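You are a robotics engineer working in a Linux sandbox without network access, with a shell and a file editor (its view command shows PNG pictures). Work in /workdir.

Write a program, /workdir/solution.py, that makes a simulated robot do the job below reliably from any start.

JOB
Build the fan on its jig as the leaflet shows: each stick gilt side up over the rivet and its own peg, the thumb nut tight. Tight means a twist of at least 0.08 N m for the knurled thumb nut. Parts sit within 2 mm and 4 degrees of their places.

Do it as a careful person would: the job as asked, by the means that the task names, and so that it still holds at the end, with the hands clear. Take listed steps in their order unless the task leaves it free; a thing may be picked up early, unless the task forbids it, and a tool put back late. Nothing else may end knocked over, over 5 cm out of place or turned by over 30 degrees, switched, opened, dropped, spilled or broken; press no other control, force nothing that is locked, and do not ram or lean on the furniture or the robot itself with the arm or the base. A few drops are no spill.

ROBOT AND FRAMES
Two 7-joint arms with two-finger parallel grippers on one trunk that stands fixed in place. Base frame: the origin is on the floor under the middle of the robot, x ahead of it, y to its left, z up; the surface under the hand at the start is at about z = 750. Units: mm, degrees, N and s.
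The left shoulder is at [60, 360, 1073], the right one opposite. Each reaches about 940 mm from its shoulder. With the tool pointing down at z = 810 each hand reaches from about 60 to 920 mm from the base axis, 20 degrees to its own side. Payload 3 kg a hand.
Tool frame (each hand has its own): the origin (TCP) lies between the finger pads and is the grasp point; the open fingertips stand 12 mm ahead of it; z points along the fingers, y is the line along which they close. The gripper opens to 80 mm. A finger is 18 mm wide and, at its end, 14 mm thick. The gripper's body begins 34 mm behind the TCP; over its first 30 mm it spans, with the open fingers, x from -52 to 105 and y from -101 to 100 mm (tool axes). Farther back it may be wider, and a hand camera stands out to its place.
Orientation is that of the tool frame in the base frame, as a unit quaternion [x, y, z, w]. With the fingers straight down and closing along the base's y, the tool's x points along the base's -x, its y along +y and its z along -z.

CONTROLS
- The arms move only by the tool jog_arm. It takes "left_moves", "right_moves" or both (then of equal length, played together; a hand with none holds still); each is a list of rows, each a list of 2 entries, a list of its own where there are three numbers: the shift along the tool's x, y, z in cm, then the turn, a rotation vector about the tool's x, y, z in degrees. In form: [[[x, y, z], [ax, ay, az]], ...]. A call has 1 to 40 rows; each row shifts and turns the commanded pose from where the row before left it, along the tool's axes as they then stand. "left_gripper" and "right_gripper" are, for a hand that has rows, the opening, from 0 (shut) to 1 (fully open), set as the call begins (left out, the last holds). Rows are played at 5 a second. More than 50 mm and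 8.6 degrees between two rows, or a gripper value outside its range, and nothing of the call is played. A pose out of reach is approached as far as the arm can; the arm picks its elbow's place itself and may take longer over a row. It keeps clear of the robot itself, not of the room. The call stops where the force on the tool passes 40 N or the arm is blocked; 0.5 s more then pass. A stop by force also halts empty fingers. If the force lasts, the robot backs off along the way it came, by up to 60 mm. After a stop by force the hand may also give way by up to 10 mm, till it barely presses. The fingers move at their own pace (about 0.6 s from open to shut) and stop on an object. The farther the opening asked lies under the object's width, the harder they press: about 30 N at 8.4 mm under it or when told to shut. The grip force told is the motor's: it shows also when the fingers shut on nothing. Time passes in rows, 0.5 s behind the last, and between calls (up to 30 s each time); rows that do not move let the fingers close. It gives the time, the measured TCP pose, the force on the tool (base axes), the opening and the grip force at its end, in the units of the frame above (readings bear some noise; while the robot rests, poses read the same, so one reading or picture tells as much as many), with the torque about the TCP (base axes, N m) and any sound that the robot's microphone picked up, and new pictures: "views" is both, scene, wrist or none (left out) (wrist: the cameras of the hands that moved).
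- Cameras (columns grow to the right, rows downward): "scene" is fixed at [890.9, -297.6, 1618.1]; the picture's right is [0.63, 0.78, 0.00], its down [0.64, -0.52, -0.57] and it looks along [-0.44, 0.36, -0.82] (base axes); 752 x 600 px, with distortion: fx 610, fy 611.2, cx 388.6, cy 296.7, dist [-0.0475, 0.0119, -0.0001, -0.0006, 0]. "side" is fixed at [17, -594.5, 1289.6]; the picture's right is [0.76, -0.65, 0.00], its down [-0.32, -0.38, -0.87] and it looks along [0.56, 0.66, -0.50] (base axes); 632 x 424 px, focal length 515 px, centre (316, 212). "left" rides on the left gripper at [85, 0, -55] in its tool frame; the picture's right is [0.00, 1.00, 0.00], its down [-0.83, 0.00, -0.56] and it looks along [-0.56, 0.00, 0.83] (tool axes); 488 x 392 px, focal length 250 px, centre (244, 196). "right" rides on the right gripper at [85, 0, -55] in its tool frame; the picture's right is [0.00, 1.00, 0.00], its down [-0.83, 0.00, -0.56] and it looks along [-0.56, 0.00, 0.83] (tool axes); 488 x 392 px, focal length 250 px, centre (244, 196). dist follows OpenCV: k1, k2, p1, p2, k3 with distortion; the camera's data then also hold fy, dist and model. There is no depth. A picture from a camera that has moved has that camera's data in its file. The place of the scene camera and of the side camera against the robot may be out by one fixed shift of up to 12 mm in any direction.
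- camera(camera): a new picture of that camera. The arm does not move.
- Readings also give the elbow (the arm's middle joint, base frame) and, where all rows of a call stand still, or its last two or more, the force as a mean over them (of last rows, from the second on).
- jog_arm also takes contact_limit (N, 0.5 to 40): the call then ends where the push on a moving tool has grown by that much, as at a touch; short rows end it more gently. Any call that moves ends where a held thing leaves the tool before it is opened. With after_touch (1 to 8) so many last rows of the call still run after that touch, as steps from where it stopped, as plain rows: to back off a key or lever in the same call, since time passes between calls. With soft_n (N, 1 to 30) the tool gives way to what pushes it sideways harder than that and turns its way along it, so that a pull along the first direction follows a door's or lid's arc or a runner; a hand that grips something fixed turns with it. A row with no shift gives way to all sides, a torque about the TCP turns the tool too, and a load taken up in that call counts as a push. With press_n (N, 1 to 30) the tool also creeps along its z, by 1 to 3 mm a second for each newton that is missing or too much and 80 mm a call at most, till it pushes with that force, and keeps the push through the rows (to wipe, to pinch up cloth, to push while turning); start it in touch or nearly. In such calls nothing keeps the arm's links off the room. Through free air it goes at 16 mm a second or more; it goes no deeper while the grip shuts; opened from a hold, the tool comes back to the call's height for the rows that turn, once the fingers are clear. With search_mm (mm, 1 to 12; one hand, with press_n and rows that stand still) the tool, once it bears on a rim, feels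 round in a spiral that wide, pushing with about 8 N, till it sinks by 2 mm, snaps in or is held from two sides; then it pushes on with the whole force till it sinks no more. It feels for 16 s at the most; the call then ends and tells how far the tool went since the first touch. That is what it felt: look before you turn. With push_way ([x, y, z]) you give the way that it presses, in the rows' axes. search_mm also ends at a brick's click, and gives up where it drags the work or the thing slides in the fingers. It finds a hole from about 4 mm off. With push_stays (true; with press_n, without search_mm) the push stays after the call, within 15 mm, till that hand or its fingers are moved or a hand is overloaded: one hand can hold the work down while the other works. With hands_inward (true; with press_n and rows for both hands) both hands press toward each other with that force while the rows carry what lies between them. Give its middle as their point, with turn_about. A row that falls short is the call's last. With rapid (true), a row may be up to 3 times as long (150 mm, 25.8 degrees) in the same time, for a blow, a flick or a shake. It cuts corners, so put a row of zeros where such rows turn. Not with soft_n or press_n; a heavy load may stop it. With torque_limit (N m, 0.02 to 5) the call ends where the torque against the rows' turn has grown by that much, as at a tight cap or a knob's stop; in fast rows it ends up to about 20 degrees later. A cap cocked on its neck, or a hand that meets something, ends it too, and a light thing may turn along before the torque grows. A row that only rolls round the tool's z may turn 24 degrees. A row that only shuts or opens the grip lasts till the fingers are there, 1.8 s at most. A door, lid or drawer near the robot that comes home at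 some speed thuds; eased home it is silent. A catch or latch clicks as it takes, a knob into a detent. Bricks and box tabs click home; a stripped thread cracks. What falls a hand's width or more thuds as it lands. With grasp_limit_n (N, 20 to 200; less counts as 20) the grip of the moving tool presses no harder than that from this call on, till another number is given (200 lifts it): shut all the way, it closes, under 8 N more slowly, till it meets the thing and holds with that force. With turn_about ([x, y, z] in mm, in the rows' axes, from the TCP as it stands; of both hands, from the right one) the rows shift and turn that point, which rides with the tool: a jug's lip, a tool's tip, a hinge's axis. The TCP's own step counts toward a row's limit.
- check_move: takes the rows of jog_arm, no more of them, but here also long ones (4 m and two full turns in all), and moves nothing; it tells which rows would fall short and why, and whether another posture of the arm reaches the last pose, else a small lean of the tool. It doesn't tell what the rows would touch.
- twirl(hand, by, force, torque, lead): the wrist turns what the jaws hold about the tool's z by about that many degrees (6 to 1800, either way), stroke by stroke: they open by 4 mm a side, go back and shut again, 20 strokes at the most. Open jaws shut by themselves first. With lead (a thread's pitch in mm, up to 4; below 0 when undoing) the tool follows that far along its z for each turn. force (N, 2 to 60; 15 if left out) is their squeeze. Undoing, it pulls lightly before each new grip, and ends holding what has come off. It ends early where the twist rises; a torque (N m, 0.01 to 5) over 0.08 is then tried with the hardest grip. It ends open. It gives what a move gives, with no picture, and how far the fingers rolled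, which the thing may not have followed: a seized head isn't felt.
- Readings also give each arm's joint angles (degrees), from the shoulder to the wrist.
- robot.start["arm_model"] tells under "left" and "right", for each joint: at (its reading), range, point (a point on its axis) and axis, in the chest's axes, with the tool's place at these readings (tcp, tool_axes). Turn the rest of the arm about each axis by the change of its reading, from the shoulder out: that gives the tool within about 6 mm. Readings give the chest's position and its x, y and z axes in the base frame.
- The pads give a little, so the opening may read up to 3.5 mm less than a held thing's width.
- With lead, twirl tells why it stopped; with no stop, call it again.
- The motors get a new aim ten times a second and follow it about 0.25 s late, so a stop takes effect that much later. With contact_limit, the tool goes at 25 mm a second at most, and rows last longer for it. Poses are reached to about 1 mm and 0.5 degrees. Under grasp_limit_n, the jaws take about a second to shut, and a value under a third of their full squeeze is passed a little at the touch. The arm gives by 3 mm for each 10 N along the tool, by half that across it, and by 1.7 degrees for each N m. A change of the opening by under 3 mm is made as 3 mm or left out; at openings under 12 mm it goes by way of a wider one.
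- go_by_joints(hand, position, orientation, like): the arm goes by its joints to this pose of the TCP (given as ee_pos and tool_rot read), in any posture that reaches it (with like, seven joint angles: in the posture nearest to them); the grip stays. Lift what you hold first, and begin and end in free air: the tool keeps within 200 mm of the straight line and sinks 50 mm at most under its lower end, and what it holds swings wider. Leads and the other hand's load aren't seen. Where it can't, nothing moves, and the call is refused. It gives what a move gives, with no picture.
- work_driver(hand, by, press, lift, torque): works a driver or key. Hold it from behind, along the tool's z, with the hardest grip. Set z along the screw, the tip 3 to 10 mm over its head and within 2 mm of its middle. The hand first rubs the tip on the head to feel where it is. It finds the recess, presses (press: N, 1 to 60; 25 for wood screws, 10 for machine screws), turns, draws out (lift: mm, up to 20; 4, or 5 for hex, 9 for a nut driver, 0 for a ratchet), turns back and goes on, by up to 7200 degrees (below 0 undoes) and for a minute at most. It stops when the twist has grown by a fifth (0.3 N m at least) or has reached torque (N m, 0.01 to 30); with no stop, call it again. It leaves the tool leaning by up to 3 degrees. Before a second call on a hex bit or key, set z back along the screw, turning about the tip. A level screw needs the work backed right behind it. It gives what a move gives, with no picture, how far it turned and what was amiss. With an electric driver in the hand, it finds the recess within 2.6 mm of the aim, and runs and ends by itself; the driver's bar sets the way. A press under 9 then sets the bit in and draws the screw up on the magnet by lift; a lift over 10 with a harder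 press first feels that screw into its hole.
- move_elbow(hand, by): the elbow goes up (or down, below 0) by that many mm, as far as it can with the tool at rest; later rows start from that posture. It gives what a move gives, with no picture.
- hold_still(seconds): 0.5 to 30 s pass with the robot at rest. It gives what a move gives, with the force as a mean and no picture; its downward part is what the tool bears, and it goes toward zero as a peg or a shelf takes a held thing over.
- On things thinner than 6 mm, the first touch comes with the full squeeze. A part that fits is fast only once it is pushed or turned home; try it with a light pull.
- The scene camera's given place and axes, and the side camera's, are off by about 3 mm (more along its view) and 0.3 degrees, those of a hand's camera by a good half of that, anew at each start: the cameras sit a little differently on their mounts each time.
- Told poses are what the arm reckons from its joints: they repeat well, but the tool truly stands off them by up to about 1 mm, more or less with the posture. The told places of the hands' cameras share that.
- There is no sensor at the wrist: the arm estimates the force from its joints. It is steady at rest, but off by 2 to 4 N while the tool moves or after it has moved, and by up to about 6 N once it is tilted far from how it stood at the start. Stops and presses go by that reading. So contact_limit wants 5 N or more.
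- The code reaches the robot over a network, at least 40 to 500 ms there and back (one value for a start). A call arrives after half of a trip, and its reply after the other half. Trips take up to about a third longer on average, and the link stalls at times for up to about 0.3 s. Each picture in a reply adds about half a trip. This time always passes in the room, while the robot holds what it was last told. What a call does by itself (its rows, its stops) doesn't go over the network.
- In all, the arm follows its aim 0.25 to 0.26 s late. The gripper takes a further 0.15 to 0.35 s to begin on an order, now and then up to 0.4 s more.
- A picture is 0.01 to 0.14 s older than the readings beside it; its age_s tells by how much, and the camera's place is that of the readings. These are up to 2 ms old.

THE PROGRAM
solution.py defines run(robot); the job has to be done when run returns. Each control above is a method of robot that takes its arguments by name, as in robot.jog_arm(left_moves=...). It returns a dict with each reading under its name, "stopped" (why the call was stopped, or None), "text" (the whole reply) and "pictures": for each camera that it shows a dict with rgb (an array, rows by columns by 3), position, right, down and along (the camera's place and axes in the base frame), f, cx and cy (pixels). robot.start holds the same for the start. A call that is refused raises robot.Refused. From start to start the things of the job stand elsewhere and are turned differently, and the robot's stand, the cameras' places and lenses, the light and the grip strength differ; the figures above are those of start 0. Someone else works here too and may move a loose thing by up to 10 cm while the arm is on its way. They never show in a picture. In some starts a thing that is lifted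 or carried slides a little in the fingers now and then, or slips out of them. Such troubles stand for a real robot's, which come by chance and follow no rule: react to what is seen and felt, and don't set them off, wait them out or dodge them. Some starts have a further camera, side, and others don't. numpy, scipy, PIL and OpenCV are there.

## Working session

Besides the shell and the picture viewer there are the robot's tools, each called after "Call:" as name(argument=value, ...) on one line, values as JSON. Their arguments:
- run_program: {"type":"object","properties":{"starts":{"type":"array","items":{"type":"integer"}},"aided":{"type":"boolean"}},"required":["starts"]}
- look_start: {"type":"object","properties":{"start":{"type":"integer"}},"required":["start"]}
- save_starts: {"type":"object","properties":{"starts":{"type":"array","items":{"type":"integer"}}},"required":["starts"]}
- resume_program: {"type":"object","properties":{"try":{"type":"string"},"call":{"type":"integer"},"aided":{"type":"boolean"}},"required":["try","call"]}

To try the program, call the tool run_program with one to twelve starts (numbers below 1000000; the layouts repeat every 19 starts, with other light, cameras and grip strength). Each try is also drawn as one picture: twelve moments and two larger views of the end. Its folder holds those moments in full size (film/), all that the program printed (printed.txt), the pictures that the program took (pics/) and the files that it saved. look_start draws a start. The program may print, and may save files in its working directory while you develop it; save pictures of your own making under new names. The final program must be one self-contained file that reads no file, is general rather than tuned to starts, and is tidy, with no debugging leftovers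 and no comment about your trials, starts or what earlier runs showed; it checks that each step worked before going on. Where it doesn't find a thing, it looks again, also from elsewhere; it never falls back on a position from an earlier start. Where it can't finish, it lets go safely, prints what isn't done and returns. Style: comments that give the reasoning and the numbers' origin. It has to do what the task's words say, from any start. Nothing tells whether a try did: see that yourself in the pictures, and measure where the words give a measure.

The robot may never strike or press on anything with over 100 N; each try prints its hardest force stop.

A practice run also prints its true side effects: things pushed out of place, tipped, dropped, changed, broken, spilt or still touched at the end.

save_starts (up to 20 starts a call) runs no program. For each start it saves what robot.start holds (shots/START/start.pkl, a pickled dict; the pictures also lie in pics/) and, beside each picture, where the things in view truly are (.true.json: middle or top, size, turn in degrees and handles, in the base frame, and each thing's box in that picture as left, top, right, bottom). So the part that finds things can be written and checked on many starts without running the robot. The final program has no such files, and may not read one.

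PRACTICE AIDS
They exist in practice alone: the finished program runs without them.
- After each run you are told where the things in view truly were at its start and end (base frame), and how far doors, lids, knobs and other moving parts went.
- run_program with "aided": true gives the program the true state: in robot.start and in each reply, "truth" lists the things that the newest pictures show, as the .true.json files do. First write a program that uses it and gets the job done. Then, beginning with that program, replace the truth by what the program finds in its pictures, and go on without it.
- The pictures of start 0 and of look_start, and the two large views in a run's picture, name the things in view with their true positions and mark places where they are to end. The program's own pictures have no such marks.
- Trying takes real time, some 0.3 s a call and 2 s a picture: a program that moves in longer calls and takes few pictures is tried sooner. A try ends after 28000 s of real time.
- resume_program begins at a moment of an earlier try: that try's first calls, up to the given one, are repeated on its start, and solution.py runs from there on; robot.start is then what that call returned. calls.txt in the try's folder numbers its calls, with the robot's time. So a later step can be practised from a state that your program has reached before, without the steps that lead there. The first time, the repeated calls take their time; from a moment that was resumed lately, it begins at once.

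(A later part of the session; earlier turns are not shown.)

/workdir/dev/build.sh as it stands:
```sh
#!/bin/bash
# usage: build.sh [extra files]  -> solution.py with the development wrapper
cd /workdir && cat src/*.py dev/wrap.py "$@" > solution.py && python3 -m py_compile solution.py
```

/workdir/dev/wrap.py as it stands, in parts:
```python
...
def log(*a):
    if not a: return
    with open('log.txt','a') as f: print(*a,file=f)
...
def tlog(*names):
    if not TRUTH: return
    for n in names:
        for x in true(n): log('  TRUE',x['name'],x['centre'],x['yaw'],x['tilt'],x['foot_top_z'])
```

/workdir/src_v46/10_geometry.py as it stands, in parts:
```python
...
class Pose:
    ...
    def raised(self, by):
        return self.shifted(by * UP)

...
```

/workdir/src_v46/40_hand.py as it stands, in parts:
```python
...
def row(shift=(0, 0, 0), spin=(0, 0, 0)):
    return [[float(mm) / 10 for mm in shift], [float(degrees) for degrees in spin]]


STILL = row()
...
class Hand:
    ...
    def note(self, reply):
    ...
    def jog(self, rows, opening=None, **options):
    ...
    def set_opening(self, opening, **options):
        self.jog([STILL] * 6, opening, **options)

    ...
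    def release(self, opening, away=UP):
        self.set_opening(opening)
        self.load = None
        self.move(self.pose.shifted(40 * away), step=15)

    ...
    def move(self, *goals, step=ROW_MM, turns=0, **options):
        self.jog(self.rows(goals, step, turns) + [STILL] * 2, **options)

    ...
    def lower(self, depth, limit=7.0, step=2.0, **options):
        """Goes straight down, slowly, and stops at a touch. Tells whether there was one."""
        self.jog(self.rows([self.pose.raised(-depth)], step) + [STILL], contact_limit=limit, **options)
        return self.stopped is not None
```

```bash
cd /workdir; sed -n 1,470p src/50_job.py
```

```text
# ----------------------------------------------------------------------------------------------
# The job
# ----------------------------------------------------------------------------------------------

# From here the hand cameras, looking straight down, cover the table within the arms' reach.
SURVEY = {"right": ((620, -220), (420, -220)), "left": ((620, 420), (620, 100), (420, 100), (420, 420))}
SURVEY_HEIGHT = 1090.0
# Each new go at a step that failed looks from somewhere else.
SHIFTS = ((0, 0), (0, -30), (-40, 0), (30, -60), (-30, -60), (40, 0), (0, -90), (-60, -30))
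MOST_FAILURES, MOST_ROUNDS = 14, 44  # at one step, and in all: four for each of the eleven parts
LOOK_HEIGHT = 48.0  # of the TCP over its grasp, for the last look at a part
SMALL_OPENING, STICK_OPENING = 32.0, 34.0
# Leans at which the block behind the gripper, and the camera, come within 5 mm of the table.
STEEPEST = (-50.0, 31.0)
# A stick is held by its shank, this far from the hole, with the fingertips this far under its face.
STICK_GRIP, GRIP_DEPTH = 44, 3.7
LEDGE = 24.2  # height over the rivet's foot at which the thread ends on the thicker, plain shank
# Pitch and roll that take a stick past that ledge: at 13 degrees the 2 mm wall of its hole overhangs by
# the ledge's width, and at 19 the hole gets too narrow. LEAN_ON is the play and the arm's scatter.
TILTS, LEAN_ON = [(15, 15), (15, -15), (11, 11), (11, -11), (15, 0)], 1.6
DRAG = 35.0  # makes room for a finger, with as much again to spare
MEETING = (520.0, 0.0)  # where a stick changes hands: both can lie on their sides there
THREAD_PITCH = 0.8
TIGHT, TIGHTENING = 0.08, 0.25  # N m: what the job asks, and what is put on, for a margin
# Offsets at which the rivet's head, with its half a millimetre of play, is tried in the seat.
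SEARCH = ((0, 0), (-0.6, 0), (0.6, 0), (0, 0.6), (0, -0.6), (-1.2, 0), (1.2, 0))


# A way to take a stick. Its width is as the pads meet it (0 by its faces), and the depth is how far the
# fingertips go past its edge. Only a firm grasp will do for threading.
Grasp = collections.namedtuple("Grasp", "tool opening width depth firm merit")


def overhead(x, y, z):
    """The tool pose that has the camera at this place, looking straight down."""
    rot = facing(0, -CAMERA_LEAN)
    return Pose((x, y, z) - rot @ CAMERA_PLACE, rot)


def fingertip_depth(rot):
    """How far the fingertips' lowest corner lies under the TCP."""
    return -(finger_points(0) @ rot[2]).min()


def over_ledge(ledge, held, height, pitch=0.0, roll=0.0, lean=0.0):
    """The tool pose that has a stick's hole this high over the ledge, tilted about the hole's middle."""
    middle = Pose((-lean, -np.sign(roll) * lean, height + STICK_THICKNESS / 2), turn(y=-pitch) @ turn(x=roll))
    return ledge @ middle @ Pose(STICK_THICKNESS / 2 * UP) @ held.inverse()


def past_ledge(ledge, held, pitch, roll, steps=5):
    """Tool poses that take a stick from the rivet's thread down onto its thicker, plain shank.

    The hole has 0.7 mm of play on the thread but only 0.25 on the shank, which is less than the arm
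    keeps to. So the stick is tilted and leant against the thread: the upper edge of the hole then
    touches, and that holds the lower edge just clear of the ledge. The rivet rocks a little.
    """
    shares = np.arange(1, steps + 1) / steps
    way = ([(3.5, k * pitch, k * roll, k * LEAN_ON) for k in shares]
           + [(3.5 - 4.9 * k, pitch, roll, LEAN_ON) for k in shares]
           + [(-2.2 + 0.8 * k, 4 + k * (pitch - 4), k * roll, k * LEAN_ON) for k in 1 - shares])
    return [over_ledge(ledge, held, *station) for station in way]


def twist_reached(stopped):
    """The torque at which twirl says that it ended."""
    if stopped and "rose to the torque" in stopped:
        return TIGHTENING
    told = re.search(r"about ([\d.]+) N m", stopped or "")
    return float(told[1]) if told else 0.0


class Builder:
    def __init__(self, robot):
        self.robot = robot
        self.hands = [Hand(robot, "left"), Hand(robot, "right")]
        self.room = None
        self.count, self.nut_tight = 0, False  # count: sticks laid
        self.tried = []  # grasps that came to nothing
        self.mishaps = Trouble, robot.Refused, ValueError, cv2.error  # the last two: a picture makes no sense

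    # -- getting about ---------------------------------------------------------------------------

    def other(self, hand):
        return next(other for other in self.hands if other is not hand)

    def route(self, hand, goal):
        """Up, across and down to a goal. The third leg, on which the hand turns, is where there is room.

        A load is carried just clear of everything, so that a fall is short.
        """
        height = self.room.top() + 10 + max(hand.hang(hand.pose.rot), hand.hang(goal.rot))
        start, end = (pose.raised(max(0.0, height - pose.pos[2])) for pose in (hand.pose, goal))
        if hand.windings([goal]) != [0] or start.gap(end)[1] > 10 or abs(start.pos[2] - end.pos[2]) > 60:
            return [start, self.room.turning_room(start), self.room.turning_room(end), end, goal]
        return [start, start, end, end, goal]

    def travel(self, hand, goal, above=0.0, then=(), **options):
        """Goes to a place `above` a goal, in such a way that the goal and the poses `then` stay in reach."""
        goal, then = goal.raised(above), [goal, *then]
        route = self.route(hand, goal)
        turns = hand.winding([*route, *then])
        if turns is not None:
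            hand.move(*route, turns=turns, **options)
            if hand.stopped:
                raise Trouble(f"the {hand.side} hand was {hand.stopped}")
        if turns is None or hand.pose.gap(goal)[0] > 5 or hand.pose.gap(goal)[1] > 3:
            raise OutOfReach(f"the {hand.side} hand does not get there")

    def withdraw(self, hand, goal):
        """Goes to a place high over the table, as nearly as the arm can."""
        route = self.route(hand, goal)
        hand.move(*route, turns=hand.windings(route)[0])

    def untwist(self, hand):
        """Near its shoulder an arm may twist its upper arm or its forearm right round, and lose reach."""
        if max(abs(hand.joints[2]), abs(hand.joints[4])) > 50 and not hand.load:
            log('UNTWIST',hand.side,hand.joints)
            self.withdraw(hand, hand.home)
            with contextlib.suppress(self.robot.Refused):
                hand.note(self.robot.go_by_joints(hand=hand.side, position=hand.home.pos.tolist(),
                                                  orientation=Rotation.from_matrix(hand.home.rot).as_quat().tolist(),
                                                  like=hand.home_joints))

    def park(self, hand):
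        place = self.room.board.apply((0, hand.sign * (BOARD_HALF[1] + 10), 0))
        goal = Pose((540, place[1], 1050), facing(0))
        for _ in range(2):
            if hand.pose.gap(goal)[0] > 20:
                self.untwist(hand)
                self.withdraw(hand, goal)

    def choose(self, tools, merits, hands=None):
        """The hand, and the number of the best of these tool poses that it reaches.

        Poses with a merit of 1 or less are left out, and so are those close to one that was out of reach.
        The other hand is taken out of the way.
        """
        costs = {}
        for hand in self.hands if hands is None else hands:
            stretch = np.linalg.norm(tools[np.argmax(merits)].pos - hand.shoulder)
            costs[hand] = np.array([hand.strain(tool) for tool in tools]) + stretch / 20 - merits
        usable = np.flatnonzero(np.asarray(merits) > 1)
        for hand in sorted(costs, key=lambda hand: costs[hand].min()) if len(usable) else ():
            self.park(self.other(hand))
            self.untwist(hand)
            failed = []
            for index in usable[np.argsort(costs[hand][usable])]:
                if len(failed) < 40 and not tools[index].near(failed, 30, 18):
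                    if hand.winding(self.route(hand, tools[index])) is not None:
                        return hand, index
                    failed.append(tools[index])
        raise OutOfReach("no hand can get there")

    # -- looking round ---------------------------------------------------------------------------

    def survey(self, shift=(0, 0)):
        """Finds everything afresh from above, then has a close look at each small brass thing."""
        views = []
        for hand in reversed(self.hands):
            own = []
            for place in SURVEY[hand.side]:
                goal = overhead(*np.add(place, shift), SURVEY_HEIGHT)
                hand.move(goal, turns=hand.windings([goal])[0], opening=FULL_OPENING)
                own.append(hand.look())
            if hand.mount is CAMERA_PLACE:
                mount = camera_mount(own)
                if mount is None:
                    raise Trouble(f"the {hand.side} camera does not show its fingers")
                hand.mount = mount
            for view in own:
                view.camera.pos = view.tool.apply(hand.mount)
            views += own
        laid = [stick_place(index) for index in range(self.count)]
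        board = find_board(views)
        jig = board and find_jig(views, board, laid)
        if not jig:
            raise Trouble("the board or the jig is not to be seen")
        self.room = room = Room(board, jig, laid)
        room.sticks = find_sticks(views, board, room.laid_poses())
        if self.count == 0:
            room.rivet_in = self.rivet_stands()
        elif self.count == len(ORDER):
            room.nut_on = self.nut_height(self.look_at_seat()) is not None
        spots = []
        for view in views:
            for place, _ in brass_patches(view, room.yellow_things()):
                if on_table(room.board, place) and all(np.linalg.norm(place - spot) > 20 for spot in spots):
                    spots.append(place)
        log('SURVEY',P(board),P(jig),[(c,round(q.pos[2]),round(q.tilt)) for c,q in room.sticks],spots,[h.mount for h in self.hands])
        for spot in spots:
            if len(room.smalls) + room.rivet_in + room.nut_on < 2 and all(
                    np.linalg.norm(pose.pos - spot) > 25 for pose in room.smalls.values()):
                self.inspect(spot)

    def look_closely(self, point, before=None):
        """A view, from as near as there is room, of a small thing that stands on this point.

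        If it can be, it is taken across the view `before`.
        """
        tools = [Pose(point + (NUT.grip_height + LOOK_HEIGHT) * UP - back * turn(z=heading)[:, 0],
                      facing(heading, lean)) for heading in range(0, 360, 15) for lean, back in ((0, 0), (20, 9))]
        merits = self.room.clearance(tools, SMALL_OPENING) - np.tile((0, 5), 24)
        if before:
            merits *= [1 - abs(tool.gap(before.tool)[1] - 80) / 100 for tool in tools]
        hand, index = self.choose(tools, merits)
        self.travel(hand, tools[index], opening=SMALL_OPENING)
        return hand.look()

    def inspect(self, spot):
        """Looks at a place from close by and from two sides, and notes the small parts that lie there."""
        room = self.room
        point = np.append(spot[:2], room.ground(spot))
        try:
            view = self.look_closely(point)
            patches = [patch for place, patch in brass_patches(view, room.yellow_things())
                       if on_table(room.board, place) and np.linalg.norm(place - spot) < 25]
            views = [view, self.look_closely(point, view)] if patches else []
        except OutOfReach:
            return
        for patch in patches:
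            found = recognise(views, patch, room.ground)
            if found:
                room.smalls[found[0].name] = found[1]
                log('FOUND',found[0].name,P(found[1])); tlog(found[0].name)

    def check_jig(self, view, stick=None):
        """Takes the jig's place from a close view, which a further stick may partly hide."""
        room = self.room
        cover = [room.jig.inverse() @ stick] if stick else []
        jig, share = fit_outline(lambda eye: jig_outline(eye, room.laid, cover), room.jig, [view],
                                 (3, 3, 1.0, 0.1, 0.1, 1))
        log('  jig',P(jig),round(share,2))
        if share < 0.5:
            raise Trouble("the jig is not where it was")
        room.jig = level(jig.pos, jig.yaw)

    def check_rivet(self, view):
        """The pose of the rivet in its seat, where it has half a millimetre of play."""
        foot = max(HEAD_HEIGHT, stick_place(self.count).pos[2] - SEAT_FLOOR - STICK_THICKNESS) + 0.5
        seat = self.room.jig.raised(SEAT_FLOOR)
        rivet, share = fit_outline(lambda eye: shank_outline(eye, foot), seat, [view],
                                   (0.4, 0.4, 0.05, 0.05, 0.05, 0.05), (3, 2, 1.5))
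        log('  rivet',(seat.inverse()@rivet).pos,round(share,2))
        if share < 0.4:
            raise Trouble("the rivet does not stand in its seat")
        return rivet

    def look_at_seat(self, before=None):
        view = self.look_closely(self.room.jig.apply((0, 0, SEAT_FLOOR + RIVET_LENGTH - NUT.grip_height)), before)
        self.check_jig(view)
        return view

    def rivet_stands(self, view=None):
        """Whether the bare rivet stands in its seat; cocked on the rim it would lean by 12 degrees.

        Toppled along the line of sight it looks much the same, so it is looked at from two sides.
        """
        for second in (False, True):
            if second or not view:
                view = self.look_at_seat(view)
            seat = self.room.jig.raised(SEAT_FLOOR)
            rivet, share = fit_outline(lambda eye: shank_outline(eye, HEAD_HEIGHT), seat, [view],
                                       (1, 1, 0.3, 3, 3, 0.1))
            brass = brass_share(view, [rivet.apply(lathe(((1.5, HEAD_HEIGHT), (1.5, 30))))])
            log('RIVET',P(seat.inverse()@rivet),round(share,2),round(brass,2)); tlog('rivet')
            if share < 0.6 or brass < 0.6 or rivet.tilt > 5:
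                return False
        return True

    def nut_height(self, view):
        """How far the nut stands over the thread's end; None if it isn't on the rivet."""
        end = self.room.jig.raised(SEAT_FLOOR + LEDGE)
        nut, share = max((fit_outline(nut_outline, end.raised(height), [view], (0.5, 0.5, 3, 1, 1, 0.1))
                          for height in (0, 5)), key=lambda fit: fit[1])
        brass = brass_share(view, [nut.apply(NUT_BODIES[0])])
        log('NUT',P(end.inverse()@nut),round(share,2),round(brass,2)); tlog('nut')
        return nut.pos[2] - end.pos[2] if share > 0.6 and brass > 0.4 else None

    # -- the rivet and the nut -------------------------------------------------------------------

    def grasp_at(self, part, pose, rot, offset=0.0):
        """The tool pose that holds a small part low down, `offset` along the pads from their middle."""
        floor = pose.apply(np.vstack(part.bodies))[:, 2].min()
        if pose.tilt < 30:
            point, height = pose.apply((0, 0, part.grip_height)), part.grip_height - FINGERTIP
        else:
            point, height = pose.apply(part.middle) - 3 * rot[:, 2], 1.5
        return Pose((*(point + offset * rot[:, 0])[:2], floor + height + fingertip_depth(rot)), rot)

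    def pick_small(self, part, grasps, merits):
        """Takes a small part by the best of these grasps. Returns the hand and the part's pose in it."""
        room, pose = self.room, self.room.smalls[part.name]
        grasps = grasps + [grasp.raised(4) for grasp in grasps]  # in case something low is in the way
        merits = np.append(merits, merits - 8) - [60 * grasp.near(self.tried, 6, 25) for grasp in grasps]
        clearance = room.clearance(grasps, SMALL_OPENING, pose)
        hand, index = self.choose(grasps, np.where(clearance > 1.5, clearance + merits + 80, 0))
        log('PICK',part.name,hand.side,P(grasps[index]),heading_and_swing(grasps[index].rot),clearance[index])
        self.tried.append(grasps[index])
        self.travel(hand, grasps[index], above=LOOK_HEIGHT, opening=SMALL_OPENING)
        seen, share = fit_resting(part, pose, hand.look())
        log('  seen',P(seen),round(share,2)); tlog(part.name)
        if share < 0.5:
            raise Trouble(f"the {part.name} is not where it was")
        grasp = grasps[index].shifted((seen.apply(part.middle) - pose.apply(part.middle)) * (1, 1, 0))
        hand.move(grasp.raised(16))
        hand.settle(grasp.raised(16), rounds=1)
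        hand.lower(hand.pose.pos[2] - grasp.pos[2])
        if hand.pose.pos[2] > grasp.pos[2] + 4:
            raise Trouble(f"the fingers met something beside the {part.name}")
        hand.set_opening(0)
        held = hand.pose.inverse() @ seen
        held.pos[1] -= held.apply(part.middle)[1]  # the pads have centred it
        del room.smalls[part.name]
        hand.load = part, held
        hand.move(hand.pose.raised(15), step=8)
        hand.check_grip()
        self.tried = []
        return hand, held

    def put_small(self, hand, lean):
        """Sets the small part in a hand down on open felt, with the hand at this lean.

        The place leaves room to take the part again at the steepest leans, along the way its axis lies.
        """
        room, (part, held) = self.room, hand.load
        across = 90 if abs(held.rot[1, 2]) > 0.7 else 0
        places = room.board.apply([(x, y, 0) for x in range(-150, 151, 25) for y in range(-200, 201, 25)])
        others = room.solids()[2:] + room.walls()
        places = places[distance_to(others, places) > 35]
        tools, room_left = [], []
        for heading in range(0, 360, 30):
            rot = facing(heading + across, lean)
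            lowest = max(fingertip_depth(rot), -(held.apply(np.vstack(part.bodies)) @ rot[2]).min())
            offset = (rot @ held.apply(part.middle)) * (1, 1, 0) - (lowest + 0.5) * UP
            puts = [Pose(place - offset, rot) for place in places]
            steep = [[Pose(place + (2 + fingertip_depth(rot)) * UP, rot) for place in places]
                     for rot in (facing(heading, extreme) for extreme in STEEPEST)]
            tools += puts
            room_left.append(np.min([room.clearance(poses, SMALL_OPENING)
                                     for poses in ([put.raised(1.5) for put in puts], *steep)], axis=0))
        ways = np.array([tool.gap(hand.pose)[0] for tool in tools])
        _, index = self.choose(tools, np.concatenate(room_left) - ways / 200, [hand])
        log('PUT',part.name,P(tools[index]),heading_and_swing(tools[index].rot),np.concatenate(room_left)[index])
        self.travel(hand, tools[index], above=12)
        hand.check_grip()
        hand.lower(12)
        spot = (hand.pose @ held).apply(part.middle)
        hand.release(SMALL_OPENING)
        return spot

    def fetch_small(self, part):
        """Takes a small part upright, with the fingers straight down and on its axis.

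        One that lies on its side or upside down is first turned up, a quarter turn at a time, by
        taking it at one steepest lean and setting it down at the other. One that is hemmed in is first
        moved to open felt.
        """
        for _ in range(6):
            if part.name not in self.room.smalls:
                raise Trouble(f"the {part.name} is not to be seen")
            pose = self.room.smalls[part.name]
            axis, lying = pose.rot[:, 2], 30 < pose.tilt < 150
            if lying:
                skews = [(side + skew, -abs(skew) / 4) for side in (0, 180) for skew in (-12, -6, 0, 6, 12)]
                headings = [(bearing(axis) + skew, merit) for skew, merit in skews]
            else:
                headings = [(heading, 0) for heading in range(0, 360, 10)]
            options = []  # merit, orientation, offset
            for heading, merit in headings:
                options += [(merit - abs(offset) / 4, facing(heading, lean), offset)
                            for lean in (-20, 0, 20) for offset in (-4, 0, 4)]
                if pose.tilt < 30:
                    options.append((100, facing(heading), 0))
                for lean, other in (STEEPEST, STEEPEST[::-1]):
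                    turned = facing(heading, other) @ facing(heading, lean).T @ axis
                    if angle_between(turned, UP) < pose.tilt - 60:
                        options.append((100 + merit, facing(heading, lean), 0))
            if lying and part is NUT:
                options += [(-2, facing(bearing(axis) + side), 0) for side in (90, -90)]
            grasps = [self.grasp_at(part, pose, rot, offset) for _, rot, offset in options]
            hand, held = self.pick_small(part, grasps, np.array([option[0] for option in options]))
            lean = -heading_and_swing(hand.pose.rot)[1][1]
            if pose.tilt < 30 and abs(lean) < 5 and abs(held.pos[0]) < 2.5:
                return hand, held
            if not -30 < lean < 25:
                lean = STEEPEST[int(lean < 0)]
            self.inspect(self.put_small(hand, lean))
        raise Trouble(f"the {part.name} does not stand up")

    def check_small(self, hand, view, doubt=0.7):
        """Where the rivet or the nut sits in the fingers; `doubt` is that of its height there, in mm.

        Its side can be as dark as the plate, and a fit may then settle on the wrong edge, 3.4 mm off.
        So fits are started from several places along the pads.
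        """
        hand.check_grip()
        part, held = hand.load
        pose, share = max((fit_outline(part.outline, view.tool @ held.shifted((slide, 0, 0)), [view],
                                       (1.5, 1, doubt, 0.5, 1, 4), (3, 2, 1.5))
                           for slide in (0, 1.7, -1.7, 3.4, -3.4)), key=lambda fit: fit[1])
        log('  held',P(held),'->',P(view.tool.inverse()@pose),round(share,2))
        hand.load = part, view.tool.inverse() @ pose
        if share < 0.5 or pose.tilt > 5:
            raise Trouble(f"the {part.name} has slid in the fingers")
        return hand.load[1]

    def seat_rivet(self):
        """Sets the rivet's square head in the seat, whose floor is the jig's plate.

        A touch on the plate beside the seat tells the height at which the head is home, and with that
        how far under the camera it hangs, which one picture cannot.
        """
        hand, held = self.fetch_small(RIVET)

        def over_seat(quarter, ahead=0.0):
            seat = self.room.jig @ level((ahead, 0, SEAT_FLOOR), 90 * quarter)
            rot = facing(heading_and_swing(seat.rot @ held.rot.T)[0])
            return Pose(seat.pos - rot @ held.pos, rot)

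        _, quarter = self.choose([over_seat(k) for k in range(4)], np.full(4, 10.0), [hand])
        self.travel(hand, over_seat(quarter, 30), above=7, then=[over_seat(quarter)])
        hand.check_grip()
        if not hand.advance(14):
            raise Trouble("the rivet does not meet the plate")
        log('  touch',hand.pose.pos[2])
        home = hand.press()
        log('  home',home,held.pos,self.room.jig.pos[2]); tlog('rivet')
        for dither in SEARCH:
            self.travel(hand, over_seat(quarter), above=35)
            view = hand.look()
            self.check_jig(view)
            held.pos[2] = home - self.room.jig.pos[2] - SEAT_FLOOR
            held = self.check_small(hand, view, 0.1)
            goal = over_seat(quarter) @ Pose((*dither, 0))
            hand.move(goal.raised(7))
            hand.settle(goal.raised(7), held.pos)
            hand.advance(11)
            log('  seat',(goal.inverse()@hand.pose).pos,hand.stopped is not None)
            if hand.press() < home + 1.5:  # the seat's rim is 3 mm high
                break
        else:
            raise Trouble("the rivet does not go into its seat")
        hand.release(SMALL_OPENING)
        view = hand.look()
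        self.check_jig(view)
        if not self.rivet_stands(view):
            raise Trouble("the rivet does not stand in its seat")
        self.room.rivet_in = True

    # -- the sticks ------------------------------------------------------------------------------

    def stick_grasps(self, stick):
        """Ways to take a loose stick, best first.

        The fingertips go a little under it, or as deep as what lies there lets them. Where there is no
        room to lean as the stick does, the hand leans less.
        """
        # Pictures tell the roll about the stick's length only to some degrees.
        yaw, pitch, roll = Rotation.from_matrix(stick.rot).as_euler("ZYX", degrees=True)
        pitch, roll = pitch * (abs(pitch) > 1.2), roll * (abs(roll) > 7)
        slant = math.hypot(pitch, roll)
        solids, fittings, grasps = self.room.solids(stick), self.room.fittings(), []
        for lean, x, slack, aside in itertools.product((1, 0.6, 0.3, 0) if slant > 4 else (1,),
                                                       (STICK_GRIP, 48, 38, 28, 18, 8, 70, 90, 110, 130, 152),
                                                       (20, 8), (0, 10, -10, 20, -20)):
            rot = turn(z=yaw) @ turn(y=lean * pitch) @ turn(x=lean * roll) @ DOWN
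            half = np.abs(turn(x=(1 - lean) * roll) @ (0, stick_width(x) / 2, 0))
```

```bash
cd /workdir; sed -n 471,900p src/50_job.py
```

```text
            opening = 2 * half[1] + max(slack, 2 * abs(aside) + slack / 2)
            depth = GRIP_DEPTH + min(slant / 3, 3)
            middle = stick.apply((x, 0, 0))
            middle[2] = max(middle[2], height_of(fittings, middle) + STICK_THICKNESS)
            tool = Pose(middle + rot @ (0, aside, depth + half[2] - FINGERTIP), rot)
            tips = tool.apply(finger_points(opening))
            lift = max(0.0, np.max(height_of(solids, tips, 1.5) + 0.7 - tips[:, 2]))
            tool, depth = tool.raised(lift), depth - lift
            firm = depth >= GRIP_DEPTH and 38 <= x <= 48 and slant < 4
            merit = (40 + 2 * firm - 8 * (depth < GRIP_DEPTH) - 2 * lift - abs(x - STICK_GRIP) / 20 + slack / 20
                     - abs(aside) / 5 - (1 - lean) * slant / 5 - 8 * tool.near(self.tried, 9, 10))
            body = distance_to(solids + self.room.walls(), tool.apply(HAND_BODY)).min()
            if body > 0 and opening < 78 and depth > -1:  # heights are seen to a millimetre; a touch will tell
                grasps.append(Grasp(tool, opening, 2 * half[1], max(depth, 1.0), firm, merit))
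        return sorted([*grasps, *self.pinches(stick, roll)], key=lambda grasp: -grasp.merit)

    def pinches(self, stick, roll):
        """Ways to take a stick that leans on a peg, with no room for a finger at its lower edge.

        Upright fingers that close over its upper edge roll it up and hold it by its faces.
        """
        solids = self.room.solids(stick)
        for x, slack in itertools.product(range(30, 161, 10), (16, 8)):
            _, across, up = np.abs(turn(x=roll) @ (0, stick_width(x) / 2, 0))
            opening, depth = 2 * across + slack, min(2 * up, 14)  # the pads are 17 mm long
            tool = Pose(stick.apply((x, 0, 0)) + (up - depth + FINGERTIP) * UP, facing(stick.yaw))
            tips = tool.apply(finger_points(opening))
            lift = max(0.0, np.max(height_of(solids, tips, 1.5) + 1.5 - tips[:, 2]))
            tool, depth = tool.raised(lift), depth - lift
            merit = 8 + depth + slack / 20 - 8 * tool.near(self.tried, 9, 10)
            if abs(roll) > 18 and depth > 5 and self.room.room_for(HAND_BODY, [tool], stick)[0] > 0:
                yield Grasp(tool, opening, 0.0, depth, False, merit)

    def drag_stick(self, stick):
        """Draws a stick that leaves no room for a finger beside it into the open, by pressing on its face."""
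        room = self.room
        rim = stick.apply(STICK_RIMS[::5, :3])
        rim[:, 2] = rim[:, 2].min() + 3  # clear of the floor, and under whatever hems it in
        others = room.solids(stick)[2:] + room.walls()
        ways = [DRAG * turn(z=heading)[:, 0] for heading in range(0, 360, 15)]
        way = max(ways, key=lambda way: sum(np.minimum(distance_to(others, rim + share * way), 20).sum()
                                            for share in (0.3, 0.6, 1)))
        spots = list(itertools.product((STICK_GRIP, 20, 70, 100, 130), (0, 6, -6, 12, -12)))
        tools = [Pose(stick.apply((x, 0, 0)) + facing(stick.yaw) @ (0, aside, -FINGERTIP), facing(stick.yaw))
                 for x, aside in spots]
        clearance = np.min([room.clearance([tool.shifted(share * way) for tool in tools], 0, stick)
                            for share in (0, 0.5, 1)], axis=0)
        merits = [(10 - abs(aside) / 3 - abs(x - STICK_GRIP) / 40 + min(free, 4)) * (free > 1.5)
                  for (x, aside), free in zip(spots, clearance)]
        hand, index = self.choose(tools, np.array(merits))
        log('DRAG',hand.side,P(stick),way,spots[index],clearance[index])
        self.travel(hand, tools[index], above=25, opening=0)
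        if hand.lower(32):
            hand.press()
            hand.move(hand.pose.shifted(way), step=3, press_n=8)
        hand.release(STICK_OPENING)

    def lies_in_place(self, view):
        """Whether the next stick lies on the rivet and its peg.

        Hung up on either, one end is at least 3 mm too high, which is several pixels.
        """
        self.check_jig(view, self.room.jig @ stick_place(self.count))
        place = self.room.jig @ stick_place(self.count)
        seen, share = fit_outline(stick_outline, place, [view], (0.5, 0.5, 0.1, 0.1, 0.05, 0.4), (3, 2, 1.5))
        off = place.inverse() @ seen
        log('LAID',self.count,P(off),off.apply((135,0,0))-(135,0,0),round(share,2)); tlog(ORDER[self.count])
        return share > 0.7 and np.linalg.norm(off.pos) < 1.8

    def choose_stick(self, colour, unable):
        """A loose stick of this colour, a hand (if it can be, not one of the `unable`) and a pose for it.

        The pose is over the shank, from where the camera sees the whole stick. Of the two guards, one
        that has fallen goes first, as it could be in the way.
        """
        room, place = self.room, self.room.jig @ stick_place(self.count)
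        choice = sorted((pose for name, pose in room.sticks if name == colour),
                        key=lambda pose: (abs(room.board.inverse().apply(pose.pos)[1]) > 190, pose.gap(place)[1]))
        if not choice:
            raise Trouble(f"no {colour} stick is to be seen")
        for barred, stick in itertools.product((unable, ()), choice) if len(self.tried) < 3 else ():
            grasps = self.stick_grasps(stick)
            hands = [hand for hand in self.hands if hand not in barred and grasps]
            with contextlib.suppress(OutOfReach):
                hand, index = self.choose([grasp.tool for grasp in grasps],
                                          np.array([grasp.merit for grasp in grasps]), hands)
                beyond = max(0.0, stick.inverse().apply(grasps[index].tool.pos)[0] - 48)
                return stick, hand, grasps[index].tool.shifted(-beyond * stick.rot[:, 0] * (1, 1, 0))
        self.tried = []
        self.drag_stick(choice[0])
        raise Trouble(f"the {colour} stick could not be taken where it lay")

    def grip_stick(self, hand, stick, view):
        """Grips the next stick, which the hand stands over and has this view of.

        Gives the grasp, and whether the gilt side is up.
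        """
        room, colour = self.room, ORDER[self.count]
        others = [entry for entry in room.sticks if entry[1] is not stick]
        seen = find_stick(colour, [view], room.board, others + list(zip(ORDER, room.laid_poses())), stick)
        log('STICK',colour,hand.side,P(seen)); tlog(colour)
        if not seen:
            raise Trouble(f"the {colour} stick is not where it was")
        room.sticks = [*others, (colour, seen)]
        grasp = next((grasp for grasp in self.stick_grasps(seen)[:10]
                      if hand.reaches([grasp.tool.raised(10), grasp.tool])), None)
        if grasp is None:
            raise OutOfReach(f"there is no way to take the {colour} stick")
        log('  grasp',(seen.inverse()@grasp.tool).pos,P(grasp.tool),grasp[1:],share_of("gilt", seen.apply(GILT_POINTS), [view]))
        self.tried.append(grasp.tool)
        hand.move(grasp.tool.raised(hand.pose.pos[2] - grasp.tool.pos[2]), grasp.tool.raised(10),
                  opening=grasp.opening)
        shallow, free_force = grasp.depth < GRIP_DEPTH, hand.force
        if shallow:
            hand.settle(grasp.tool.raised(10), rounds=1)
        if hand.lower(hand.pose.pos[2] - grasp.tool.pos[2] + 4 * shallow, step=3 if grasp.firm else 1.5):
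            hand.rest(free_force)
            grasp = grasp._replace(firm=False)
        log('  down',hand.pose.pos[2]-grasp.tool.pos[2])
        if hand.pose.pos[2] > grasp.tool.pos[2] + grasp.depth - 0.7:
            raise Trouble(f"the fingers met something beside the {colour} stick")
        held = hand.pose.inverse() @ seen
        if grasp.width:
            hand.grip_edges(grasp.width)
        else:
            hand.set_opening(0)
            held.rot = DOWN @ turn(x=math.copysign(90, seen.rot[2, 1]))
        held.pos[1] -= held.apply((held.pos[0], 0, 0))[1]  # the pads have centred it
        room.sticks, hand.load = others, (colour, held)
        return grasp, share_of("gilt", seen.apply(GILT_POINTS), [view]) > 0.3

    def turn_over(self, giver):
        """Holds a stick on edge between the arms, for the other hand to take it from its other face."""
        taker, (colour, held) = self.other(giver), giver.load
        along = max((STICK_GRIP, 75), key=lambda x: abs(x - held.pos[0]))
        width = stick_width(along)
        stick = Pose((*MEETING, self.room.top() + 130), turn(x=-90 * giver.sign))  # a hand is 208 mm wide
        flipped = stick @ Pose(-STICK_THICKNESS * UP, turn(x=180))
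        grasp = flipped @ Pose((along, 0, FINGERTIP - 7), DOWN)
        self.untwist(taker)
        for hand, goal in ((giver, stick @ held.inverse()), (taker, grasp @ Pose((0, 0, -60)))):
            self.travel(hand, Pose(goal.pos + (0, 70 * hand.sign, 0), facing(0)))
            hand.move(goal, opening=None if hand is giver else width + 24)
        giver.check_grip()
        taker.move(grasp, step=4, contact_limit=8)
        log('MEET',giver.pose.gap(stick @ held.inverse()),taker.pose.gap(grasp))
        taker.grip_edges(width)
        taker.load = colour, taker.pose.inverse() @ flipped
        giver.release(giver.opening + 24, -giver.pose.rot[:, 2])
        for hand in (giver, taker):
            hand.move(Pose(hand.pose.pos + (0, 70 * hand.sign, 0), facing(0)))
        self.park(giver)
        return taker

    def put_stick(self, hand, side):
        """Lays the stick in a hand on a free stretch of the rails, if it can be on this side (+1: left).

        The hand has room to lean by 15 degrees. A stick that sits further aslant settles as it is let go.
        """
        colour, held = hand.load
        slant = rotation_vector(DOWN @ held.rot)
        left = turn(*slant * max(0.0, 1 - 15 / max(np.linalg.norm(slant), 1)))
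        lowest = min(np.vstack(STICK_BODIES), key=lambda corner: corner @ left[2])
        places, room_left = self.room.rack_places()
        tools = [place @ Pose(lowest - left @ lowest, left) @ held.inverse() for place in places]
        ways = np.array([tool.gap(hand.pose)[0] for tool in tools])
        wanted = [side * self.room.board.inverse().apply(place.pos)[1] > 0 for place in places]
        merits = np.minimum(room_left, 12) + 8 + 8 * np.array(wanted) - ways / 100
        _, index = self.choose(tools, merits * (self.room.room_for(HAND_BODY, tools) > 0), [hand])
        log('PUTBACK',colour,P(places[index]),room_left[index],slant)
        self.travel(hand, tools[index], above=10)
        hand.lower(10)
        hand.release(hand.opening + 14)
        self.room.sticks.append((colour, places[index]))

    def check_stick(self, hand, view):
        """Where a stick sits in the fingers. It turns between the pads easily, so that is tried too."""
        hand.check_grip()
        colour, held = hand.load
        pivot, fits = Pose((0, 0, held.pos[2])), []
        for pitch, slide in itertools.product((0, 4, -4, 9, -9, 15), (0, 5, -5)):
            guess = view.tool @ pivot @ Pose((slide, 0, 0), turn(y=pitch)) @ pivot.inverse() @ held
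            fits.append(fit_outline(stick_outline, guess, [view], (2, 2, 2, 2, 2, 2)))
            if fits[-1][1] > 0.85:
                break
        pose, share = max(fits, key=lambda fit: fit[1])
        log('  held',(view.tool.inverse()@pose).pos,rotation_vector(DOWN@view.tool.rot.T@pose.rot),round(share,2),len(fits))
        if share < 0.65:
            raise Trouble(f"the {colour} stick has slid in the fingers")
        hand.load = colour, view.tool.inverse() @ pose
        return hand.load[1]

    def thread_stick(self, hand):
        """Brings the stick in a hand down over the rivet, past the ledge, and onto the stick before."""
        room, index, held = self.room, self.count, hand.load[1]
        ledge = room.jig @ level((0, 0, SEAT_FLOOR + LEDGE), stick_place(index).yaw)

        def at(height, pitch=0.0):
            return over_ledge(ledge, held, height, pitch)

        for attempt in range(4):
            self.travel(hand, at(RIVET_LENGTH - LEDGE + 8).shifted(14 * ledge.rot[:, 0]),
                        then=[at(3.5), at(0, 11)])
            view = hand.look()
            held = self.check_stick(hand, view)
            if angle_between(held.rot[:, 2], -UP) > 12 or not 35 < held.pos[0] < 53:
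                raise Trouble("the stick sits badly in the fingers")
            self.check_jig(view, view.tool @ held)
            foot = self.check_rivet(view).pos
            ledge = level(foot + LEDGE * UP, bearing(room.jig.apply(peg_shoulder(index)) - foot))
            hand.move(at(10))
            hand.settle(at(10), held.pos, rounds=2)
            hand.move(at(3.5), step=2)
            tilts = TILTS[attempt % 2:] + TILTS[:1]
            tilt = next((tilt for tilt in tilts if hand.reaches(past_ledge(ledge, held, *tilt))), None)
            if tilt is None:
                hand.move(at(12), step=3)
                raise OutOfReach(f"the {hand.side} hand cannot tilt the stick there")
            hand.move(*past_ledge(ledge, held, *tilt))
            view = hand.look()
            held = self.check_stick(hand, view)
            height = (ledge.inverse() @ view.tool @ held).pos[2] - STICK_THICKNESS
            log('TRIAL',index,attempt,view.n,tilt,(ledge.inverse() @ view.tool @ held).pos-(0,0,2))
            if height > -1.5 and height < 2:
                # Too near the ledge to tell: a stick that is caught does not follow the hand further.
                hand.move(hand.pose.raised(-1.5))
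                view = hand.look()
                held = self.check_stick(hand, view)
                height = (ledge.inverse() @ view.tool @ held).pos[2] - STICK_THICKNESS
                log('TRIAL+',height)
            if height < -1.2:
                hand.settle(at(height, 4), held.pos, rounds=1)
                return self.sink_stick(hand, ledge, height)
            hand.move(at(max(height, 0) + 1), at(12), step=3)
        raise Trouble("the stick does not go over the rivet")

    def sink_stick(self, hand, ledge, height):
        """Takes a stick from this height on the rivet's shank down to its place, and lets go.

        The fingertips must stay over the stick before; for the last ones that takes a slight slope.
        """
        held = hand.load[1]
        seat = stick_place(self.count).pos[2] - STICK_THICKNESS - SEAT_FLOOR - LEDGE
        above = seat + 0.3 + max(0.0, -held.inverse().apply(finger_points(14))[:, 2].min() - STICK_THICKNESS)
        slope = math.degrees(max(0.0, above + 2.2) / 35)
        way = [over_ledge(ledge, held, station, slope) for station in (height, min(above, -2.2))]
        hand.jog(hand.rows(way, 3) + [STILL], contact_limit=6)
        hand.release(26)

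    def handle_stick(self, hand, stick, view):
        """Grips a stick and takes it a step further. Tells whether it should now lie in its place.

        One that lay awkwardly, or gilt side down, is first laid on the rails. One that is on the rivet's
        shank already is only turned onto its peg: pulled off, it could bind and lift the rivet.
        """
        grasp, gilt_up = self.grip_stick(hand, stick, view)
        if not grasp.width:
            hand.move(hand.pose.raised(16), step=2)
            hand.check_grip(0.5)
            self.put_stick(hand, hand.sign)
            return False
        ledge = self.room.jig @ level((0, 0, SEAT_FLOOR + LEDGE), stick_place(self.count).yaw)
        hole = (ledge.inverse() @ hand.pose @ hand.load[1]).pos
        if gilt_up and np.linalg.norm(hole[:2]) < 2.5 and hole[2] < 0.5:
            ledge, height = ledge @ Pose((*hole[:2], 0)), min(hole[2] - 0.5, -2.2)
            log('ON SHANK',hole)
            hand.move(over_ledge(ledge, hand.load[1], height, 4), step=2)
            self.sink_stick(hand, ledge, height)
            return True
        hand.move(hand.pose.raised(10), step=5)
        hand.check_grip()
        self.tried = []
        if grasp.firm and gilt_up:
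            self.thread_stick(hand)
            return True
        if gilt_up:
            self.travel(hand, hand.pose, above=30)
        else:
            hand = self.turn_over(hand)
        self.check_stick(hand, hand.look())
        self.put_stick(hand, hand.sign)
        return False

    def lay_stick(self):
        """Lays the next stick. A hand that lacks the reach leaves it to the other."""
        room, unable = self.room, []
        for _ in range(5):
            stick, hand, tool = self.choose_stick(ORDER[self.count], unable)
            try:
                self.travel(hand, tool, above=LOOK_HEIGHT, opening=STICK_OPENING)
                view = hand.look()
                if max(stick.gap(room.jig @ stick_place(self.count))) < 8 and self.lies_in_place(view):
                    room.sticks = [entry for entry in room.sticks if entry[1] is not stick]
                elif not self.handle_stick(hand, stick, view):
                    continue
                elif not self.lies_in_place(hand.look()):
                    raise Trouble("the stick does not lie in its place")
                room.laid.append(stick_place(self.count))
                self.count += 1
                return
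            except OutOfReach:
                log('HANDOVER',__import__('sys').exc_info()[1])
                unable.append(hand)
                if hand.load:
                    self.put_stick(hand, -hand.sign)
                elif self.other(hand).load:
                    raise
        raise Trouble("neither hand gets the stick to its place")

    # -- the nut ---------------------------------------------------------------------------------

    def over_rivet(self, height, hands=None):
        """A hand, and its pose for holding the nut this high over the thread's end."""
        point = self.room.jig.apply((0, 0, SEAT_FLOOR + LEDGE + height + NUT.grip_height))
        tools = [Pose(point, facing(heading)) for heading in range(0, 360, 20)]
        hand, index = self.choose(tools, np.full(len(tools), 10.0), hands)
        return hand, tools[index]

    def start_nut(self):
        """Sets the nut on the rivet's tip. Returns the hand, which still holds it."""
        hand, _ = self.fetch_small(NUT)
        _, tool = self.over_rivet(RIVET_LENGTH - LEDGE + 8, [hand])
        self.travel(hand, tool @ Pose((-50, 0, 0)), then=[tool])  # the nut must not hide the rivet
        view = hand.look()
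        held = self.check_small(hand, view)
        self.check_jig(view)
        goal = Pose(self.check_rivet(view).apply((0, 0, RIVET_LENGTH + 3)) - tool.rot @ held.pos, tool.rot)
        hand.move(goal)
        hand.settle(goal, held.pos)
        hand.check_grip()
        hand.advance(8, 6)
        log('NUT on',(goal.inverse()@hand.pose).pos,hand.stopped is not None)
        return hand

    def screw_nut(self):
        """Runs the nut down in rounds of two turns, looking after each, until the twist has risen."""
        hand = None if self.room.nut_on else self.start_nut()
        height = 2.0
        for _ in range(8):
            if not (hand and hand.load):
                hand, tool = self.over_rivet(max(height - 1, 0), hand and [hand])
                self.travel(hand, tool, above=12, opening=SMALL_OPENING + 4)
                hand.settle(tool.raised(12), rounds=1)
                hand.lower(12)
            hand.note(self.robot.twirl(hand=hand.side, by=720, lead=THREAD_PITCH, torque=TIGHTENING))
            log('  twirl',hand.reply.get('fingers rolled'),hand.stopped)
            twist = twist_reached(hand.stopped)
            hand.release(SMALL_OPENING + 4)
            view = hand.look()
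            self.check_jig(view)
            height = self.nut_height(view)
            if height is None:
                raise Trouble("the nut is not on the rivet")
            if twist > 1.5 * TIGHT and height < 1.5:  # the thread is 5 mm long
                self.nut_tight = True
                return
        raise Trouble("the nut does not run down")

    # -- the whole -------------------------------------------------------------------------------

    def put_down(self, hand):
        """Sets down what a hand holds: in a good place if it can, or else just where it is."""
        try:
            if hand.load[0] in ORDER:
                self.put_stick(hand, hand.sign)
            else:
                self.put_small(hand, 0)
        except self.mishaps:
            if hand.opening > 2.0:
                hand.lower(hand.pose.pos[2] - self.room.ground(hand.pose.pos) - FINGERTIP)
                hand.release(hand.opening + 14)

    def clear_hands(self):
        """Empties the hands and takes them out of the way, the lower one first."""
        for hand in sorted(self.hands, key=lambda hand: hand.pose.pos[2]):
            with contextlib.suppress(*self.mishaps):
                hand.jog([STILL])
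                if hand.load and hand.opening > 2.0:
                    self.put_down(hand)
                elif hand.opening < 10:
                    hand.set_opening(12)  # a stick that has turned on edge reads like empty fingers
                hand.load = None
                self.park(hand)

    def steps(self):
        """Does the steps that are left, and yields after each."""
        if not self.room.rivet_in:
            self.seat_rivet()
            yield
        while self.count < len(ORDER):
            self.lay_stick()
            yield
        self.screw_nut()

    def undone(self):
        left = [] if self.room and self.room.rivet_in else ["the rivet"]
        left += [f"the {colour} stick" for colour in ORDER[self.count:]]
        return left + ([] if self.nut_tight else ["the thumb nut"])

    def build(self):
        """After any mishap the hands are emptied, everything is found afresh, and the work goes on from there."""
        failures = 0
        for _ in range(MOST_ROUNDS):
            try:
                self.survey(SHIFTS[failures % len(SHIFTS)])
                for _ in self.steps():
                    failures = 0
            except self.mishaps as mishap:
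                print(f"Looking again: {mishap}")
                log('TROUBLE',mishap); log(*([] if isinstance(mishap,Trouble) else [__import__('traceback').format_exc()]))
                failures += 1
            if self.room:
                self.clear_hands()
            if self.nut_tight or failures == MOST_FAILURES:
                break
        print("Not done: " + ", ".join(self.undone()) if self.undone() else "The fan is built.")


def run(robot):
    Builder(robot).build()
```

```bash
cd /workdir; ls runs | tail -12; ls runs/044_start80 | grep -v '^v[0-9]' | head -20; tail -12 runs/044_start80/calls.txt | cut -c1-220; tail -25 runs/044_start80/log.txt | cut -c1-250
```

```text
039_start64
040_start49
040_start62
041_start62
042_start62
043_start62
044_start76
044_start78
044_start80
044_start84
045_start76
046_start76
calls.txt
film
film.png
log.txt
pics
printed.txt
solution.py
360 693.8 s check_move
361 693.9 s check_move
362 700.3 s jog_arm
363 701.5 s jog_arm
364 703.5 s jog_arm
365 732.1 s twirl
366 734.3 s jog_arm
367 735.9 s jog_arm
368 736.9 s jog_arm
369 737.9 s jog_arm
370 742.1 s jog_arm
371 742.9 s jog_arm
    r t=646.0 [413.1  99.7 825. ] h 100.0 sw [0. 0.] w 35.5 gf 0.1 f [ 0.8 -0.7 -0.5] q [ 45  28   7 120  -6  32 -43] 
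    r t=647.2 [413.1 101.1 824. ] h 100.0 sw [0.09 0.07] w 35.5 gf 0.0 f [ 0.7 -0.6 -0.3] q [ 45  28   7 120  -6  32 -43] 
    r t=649.2 [412.6 100.9 811.7] h 100.0 sw [0. 0.] w 35.5 gf 0.1 f [ 0.6  0.  -0.2] q [ 45  30   7 120  -7  31 -43] 
    r t=688.8 [412.7 100.4 810.9] h -79.9 sw [0.31 0.7 ] w 31.5 gf 0.1 f [-0.4 -1.1 -0.9] q [ 73  31 -20 120  20  31 118] 
  twirl 720.0 None
    r t=691.0 [412.7 100.4 810.9] h -79.9 sw [0.31 0.7 ] w 35.5 gf 0.1 f [-0.5 -1.1 -0.9] q [ 73  31 -20 120  20  31 118] 
    r t=692.6 [412.2 100.6 850.7] h -79.9 sw [0.31 0.7 ] w 35.5 gf 0.1 f [-0.4 -0.2  0.2] q [ 79  27 -26 121  20  36 118] 
    r t=693.5 [412.2 100.6 850.7] h -79.9 sw [0.31 0.7 ] w 35.5 gf 0.0 f [-0.4 -0.2  0.2] q [ 79  27 -26 121  20  36 118] 
  look v063
  jig (412.80,100.41,759.80) yaw 0.31 tilt 0.24 0.91
NUT (-0.14,0.21,-0.92) yaw 0.00 tilt 0.50 0.97 0.89
    r t=700.3 [411.8 100.1 825. ] h 100.0 sw [-0.07  0.09] w 35.5 gf 0.1 f [ 0.2  0.5 -0.7] q [ 44  28   8 121  -7  32 -42] 
    r t=701.5 [413.3 100.5 824. ] h 99.8 sw [-0.07  0.09] w 35.5 gf 0.0 f [ 0.2  0.5 -0.7] q [ 44  28   8 120  -7  32 -42] 
    r t=703.5 [413.3 100.  812.4] h 99.8 sw [-0.07  0.09] w 35.5 gf 0.0 f [ 0.4 -0.1  0.6] q [ 44  30   8 120  -8  31 -42] 
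    r t=732.1 [412.5 100.3 812.8] h 27.1 sw [-0.14 -0.08] w 30.9 gf 0.0 f [ 0.4 -0.1 -0.5] q [ 53  29   0 120   0  30  26] it turns too hard, or the strokes slip, at about 0.23 N m
  twirl 220.0 it turns too hard, or the strokes slip, at about 0.23 N m
    r t=734.3 [412.5 100.3 812.8] h 27.1 sw [-0.14 -0.08] w 36.0 gf 0.1 f [ 0.4  0.  -0.5] q [ 53  29   0 120   0  30  26] 
    r t=735.9 [412.3 100.4 853. ] h 27.1 sw [-0.14 -0.08] w 36.0 gf 0.0 f [ 0.4 -0.1  0.3] q [ 53  24   0 121   0  35  26] 
    r t=736.9 [412.3 100.4 852.9] h 27.1 sw [-0.14 -0.08] w 36.0 gf 0.0 f [ 0.4 -0.1  0.2] q [ 53  24   0 121   0  35  26] 
  look v064
  jig (412.63,99.78,759.42) yaw 0.23 tilt 0.19 0.92
NUT (-0.38,0.73,-5.19) yaw 0.00 tilt 0.35 0.67 0.82
    r t=737.9 [412.3 100.5 852.9] h 27.1 sw [-0.14 -0.08] w 36.0 gf 0.0 f [0.4 0.  0.2] q [ 53  24   0 121   0  35  26] 
    r t=742.1 [ 539.8 -320.6 1049.7] h 0.1 sw [0.23 0.11] w 36.0 gf 0.1 f [ 1.2 -0.7 -0.6] q [ 27 -11 -21 133  -4  57   8] 
    l t=742.9 [ 542.1  520.6 1049.2] h -0.1 sw [-0.11  0.34] w 25.7 gf 0.0 f [ 0.8 -0.9 -1. ] q [-17  -5  -1 128   0  58 -18] 
```

```bash
cd /workdir; cat > dev/xback.py <<'EOF'

def run(robot):
    hand=Hand(robot,'right')
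    def show(tag):
        hand.jog([STILL]*2,views='both'); log(tag,hand.reply.get('right_wrist_torque')); tlog('rivet','nut','guard','red')
    show('start')
    hand.move(hand.pose.raised(-28)); hand.lower(12)
    hand.set_opening(0)
    show('gripped')
    for k in range(5):
        hand.jog([row(spin=(0,0,-1))]+[STILL]*2); show('back %d'%(k+1))
    hand.release(36)
    show('released')
    hand.note(robot.hold_still(seconds=5)); show('later')
EOF
dev/build.sh dev/xback.py
```

```text
(no output)
```

Call:
resume_program(try="044_start80", call=368, aided=true)

```text
start 80: the program ran to its end; ended at 768 s after 20 calls; force stops 0; side effects: none; picture: runs/047_start80/film.png
truly, at the start (base frame, mm): fan jig middle [493.0, 100.0, 780.0], turned -90.0 degrees; fan rivet middle [294.0, 210.0, 775.0], turned 16.0 degrees; fan guard stick middle [373.0, 397.0, 770.0], turned 90.0 degrees; red fan stick middle [538.0, -196.0, 770.0], turned -90.0 degrees; orange fan stick middle [503.0, 397.0, 770.0], turned 90.0 degrees; yellow fan stick middle [343.0, -196.0, 770.0], turned -90.0 degrees; green fan stick middle [603.0, -196.0, 770.0], turned -90.0 degrees; teal fan stick middle [438.0, 397.0, 770.0], turned 90.0 degrees; blue fan stick middle [408.0, -196.0, 770.0], turned -90.0 degrees; purple fan stick middle [568.0, 397.0, 770.0], turned 90.0 degrees; fan guard stick middle [473.0, -196.0, 770.0], turned -90.0 degrees; knurled thumb nut middle [308.0, 252.0, 766.0], turned 75.0 degrees; fan kit board middle [468.0, 100.0, 759.0], turned -90.0 degrees; fan leaflet middle [792.0, 51.0, 883.0], turned -94.0 degrees
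truly, at the end (base frame, mm): fan jig middle [493.0, 100.0, 780.0], turned -90.0 degrees; fan rivet middle [413.0, 100.0, 789.0], turned 1.0 degrees; fan guard stick middle [458.0, 168.0, 779.0], turned 56.0 degrees; red fan stick middle [474.0, 154.0, 781.0], turned 42.0 degrees; orange fan stick middle [485.0, 139.0, 783.0], turned 28.0 degrees; yellow fan stick middle [492.0, 120.0, 785.0], turned 14.0 degrees; green fan stick middle [495.0, 100.0, 787.0], turned 0.0 degrees; teal fan stick middle [492.0, 80.0, 789.0], turned -14.0 degrees; blue fan stick middle [485.0, 62.0, 791.0], turned -28.0 degrees; purple fan stick middle [474.0, 46.0, 793.0], turned -42.0 degrees; fan guard stick middle [459.0, 33.0, 795.0], turned -56.0 degrees; knurled thumb nut middle [413.0, 100.0, 805.0], turned 66.0 degrees; fan kit board middle [468.0, 100.0, 759.0], turned -90.0 degrees; fan leaflet middle [792.0, 51.0, 883.0], turned -94.0 degrees
```

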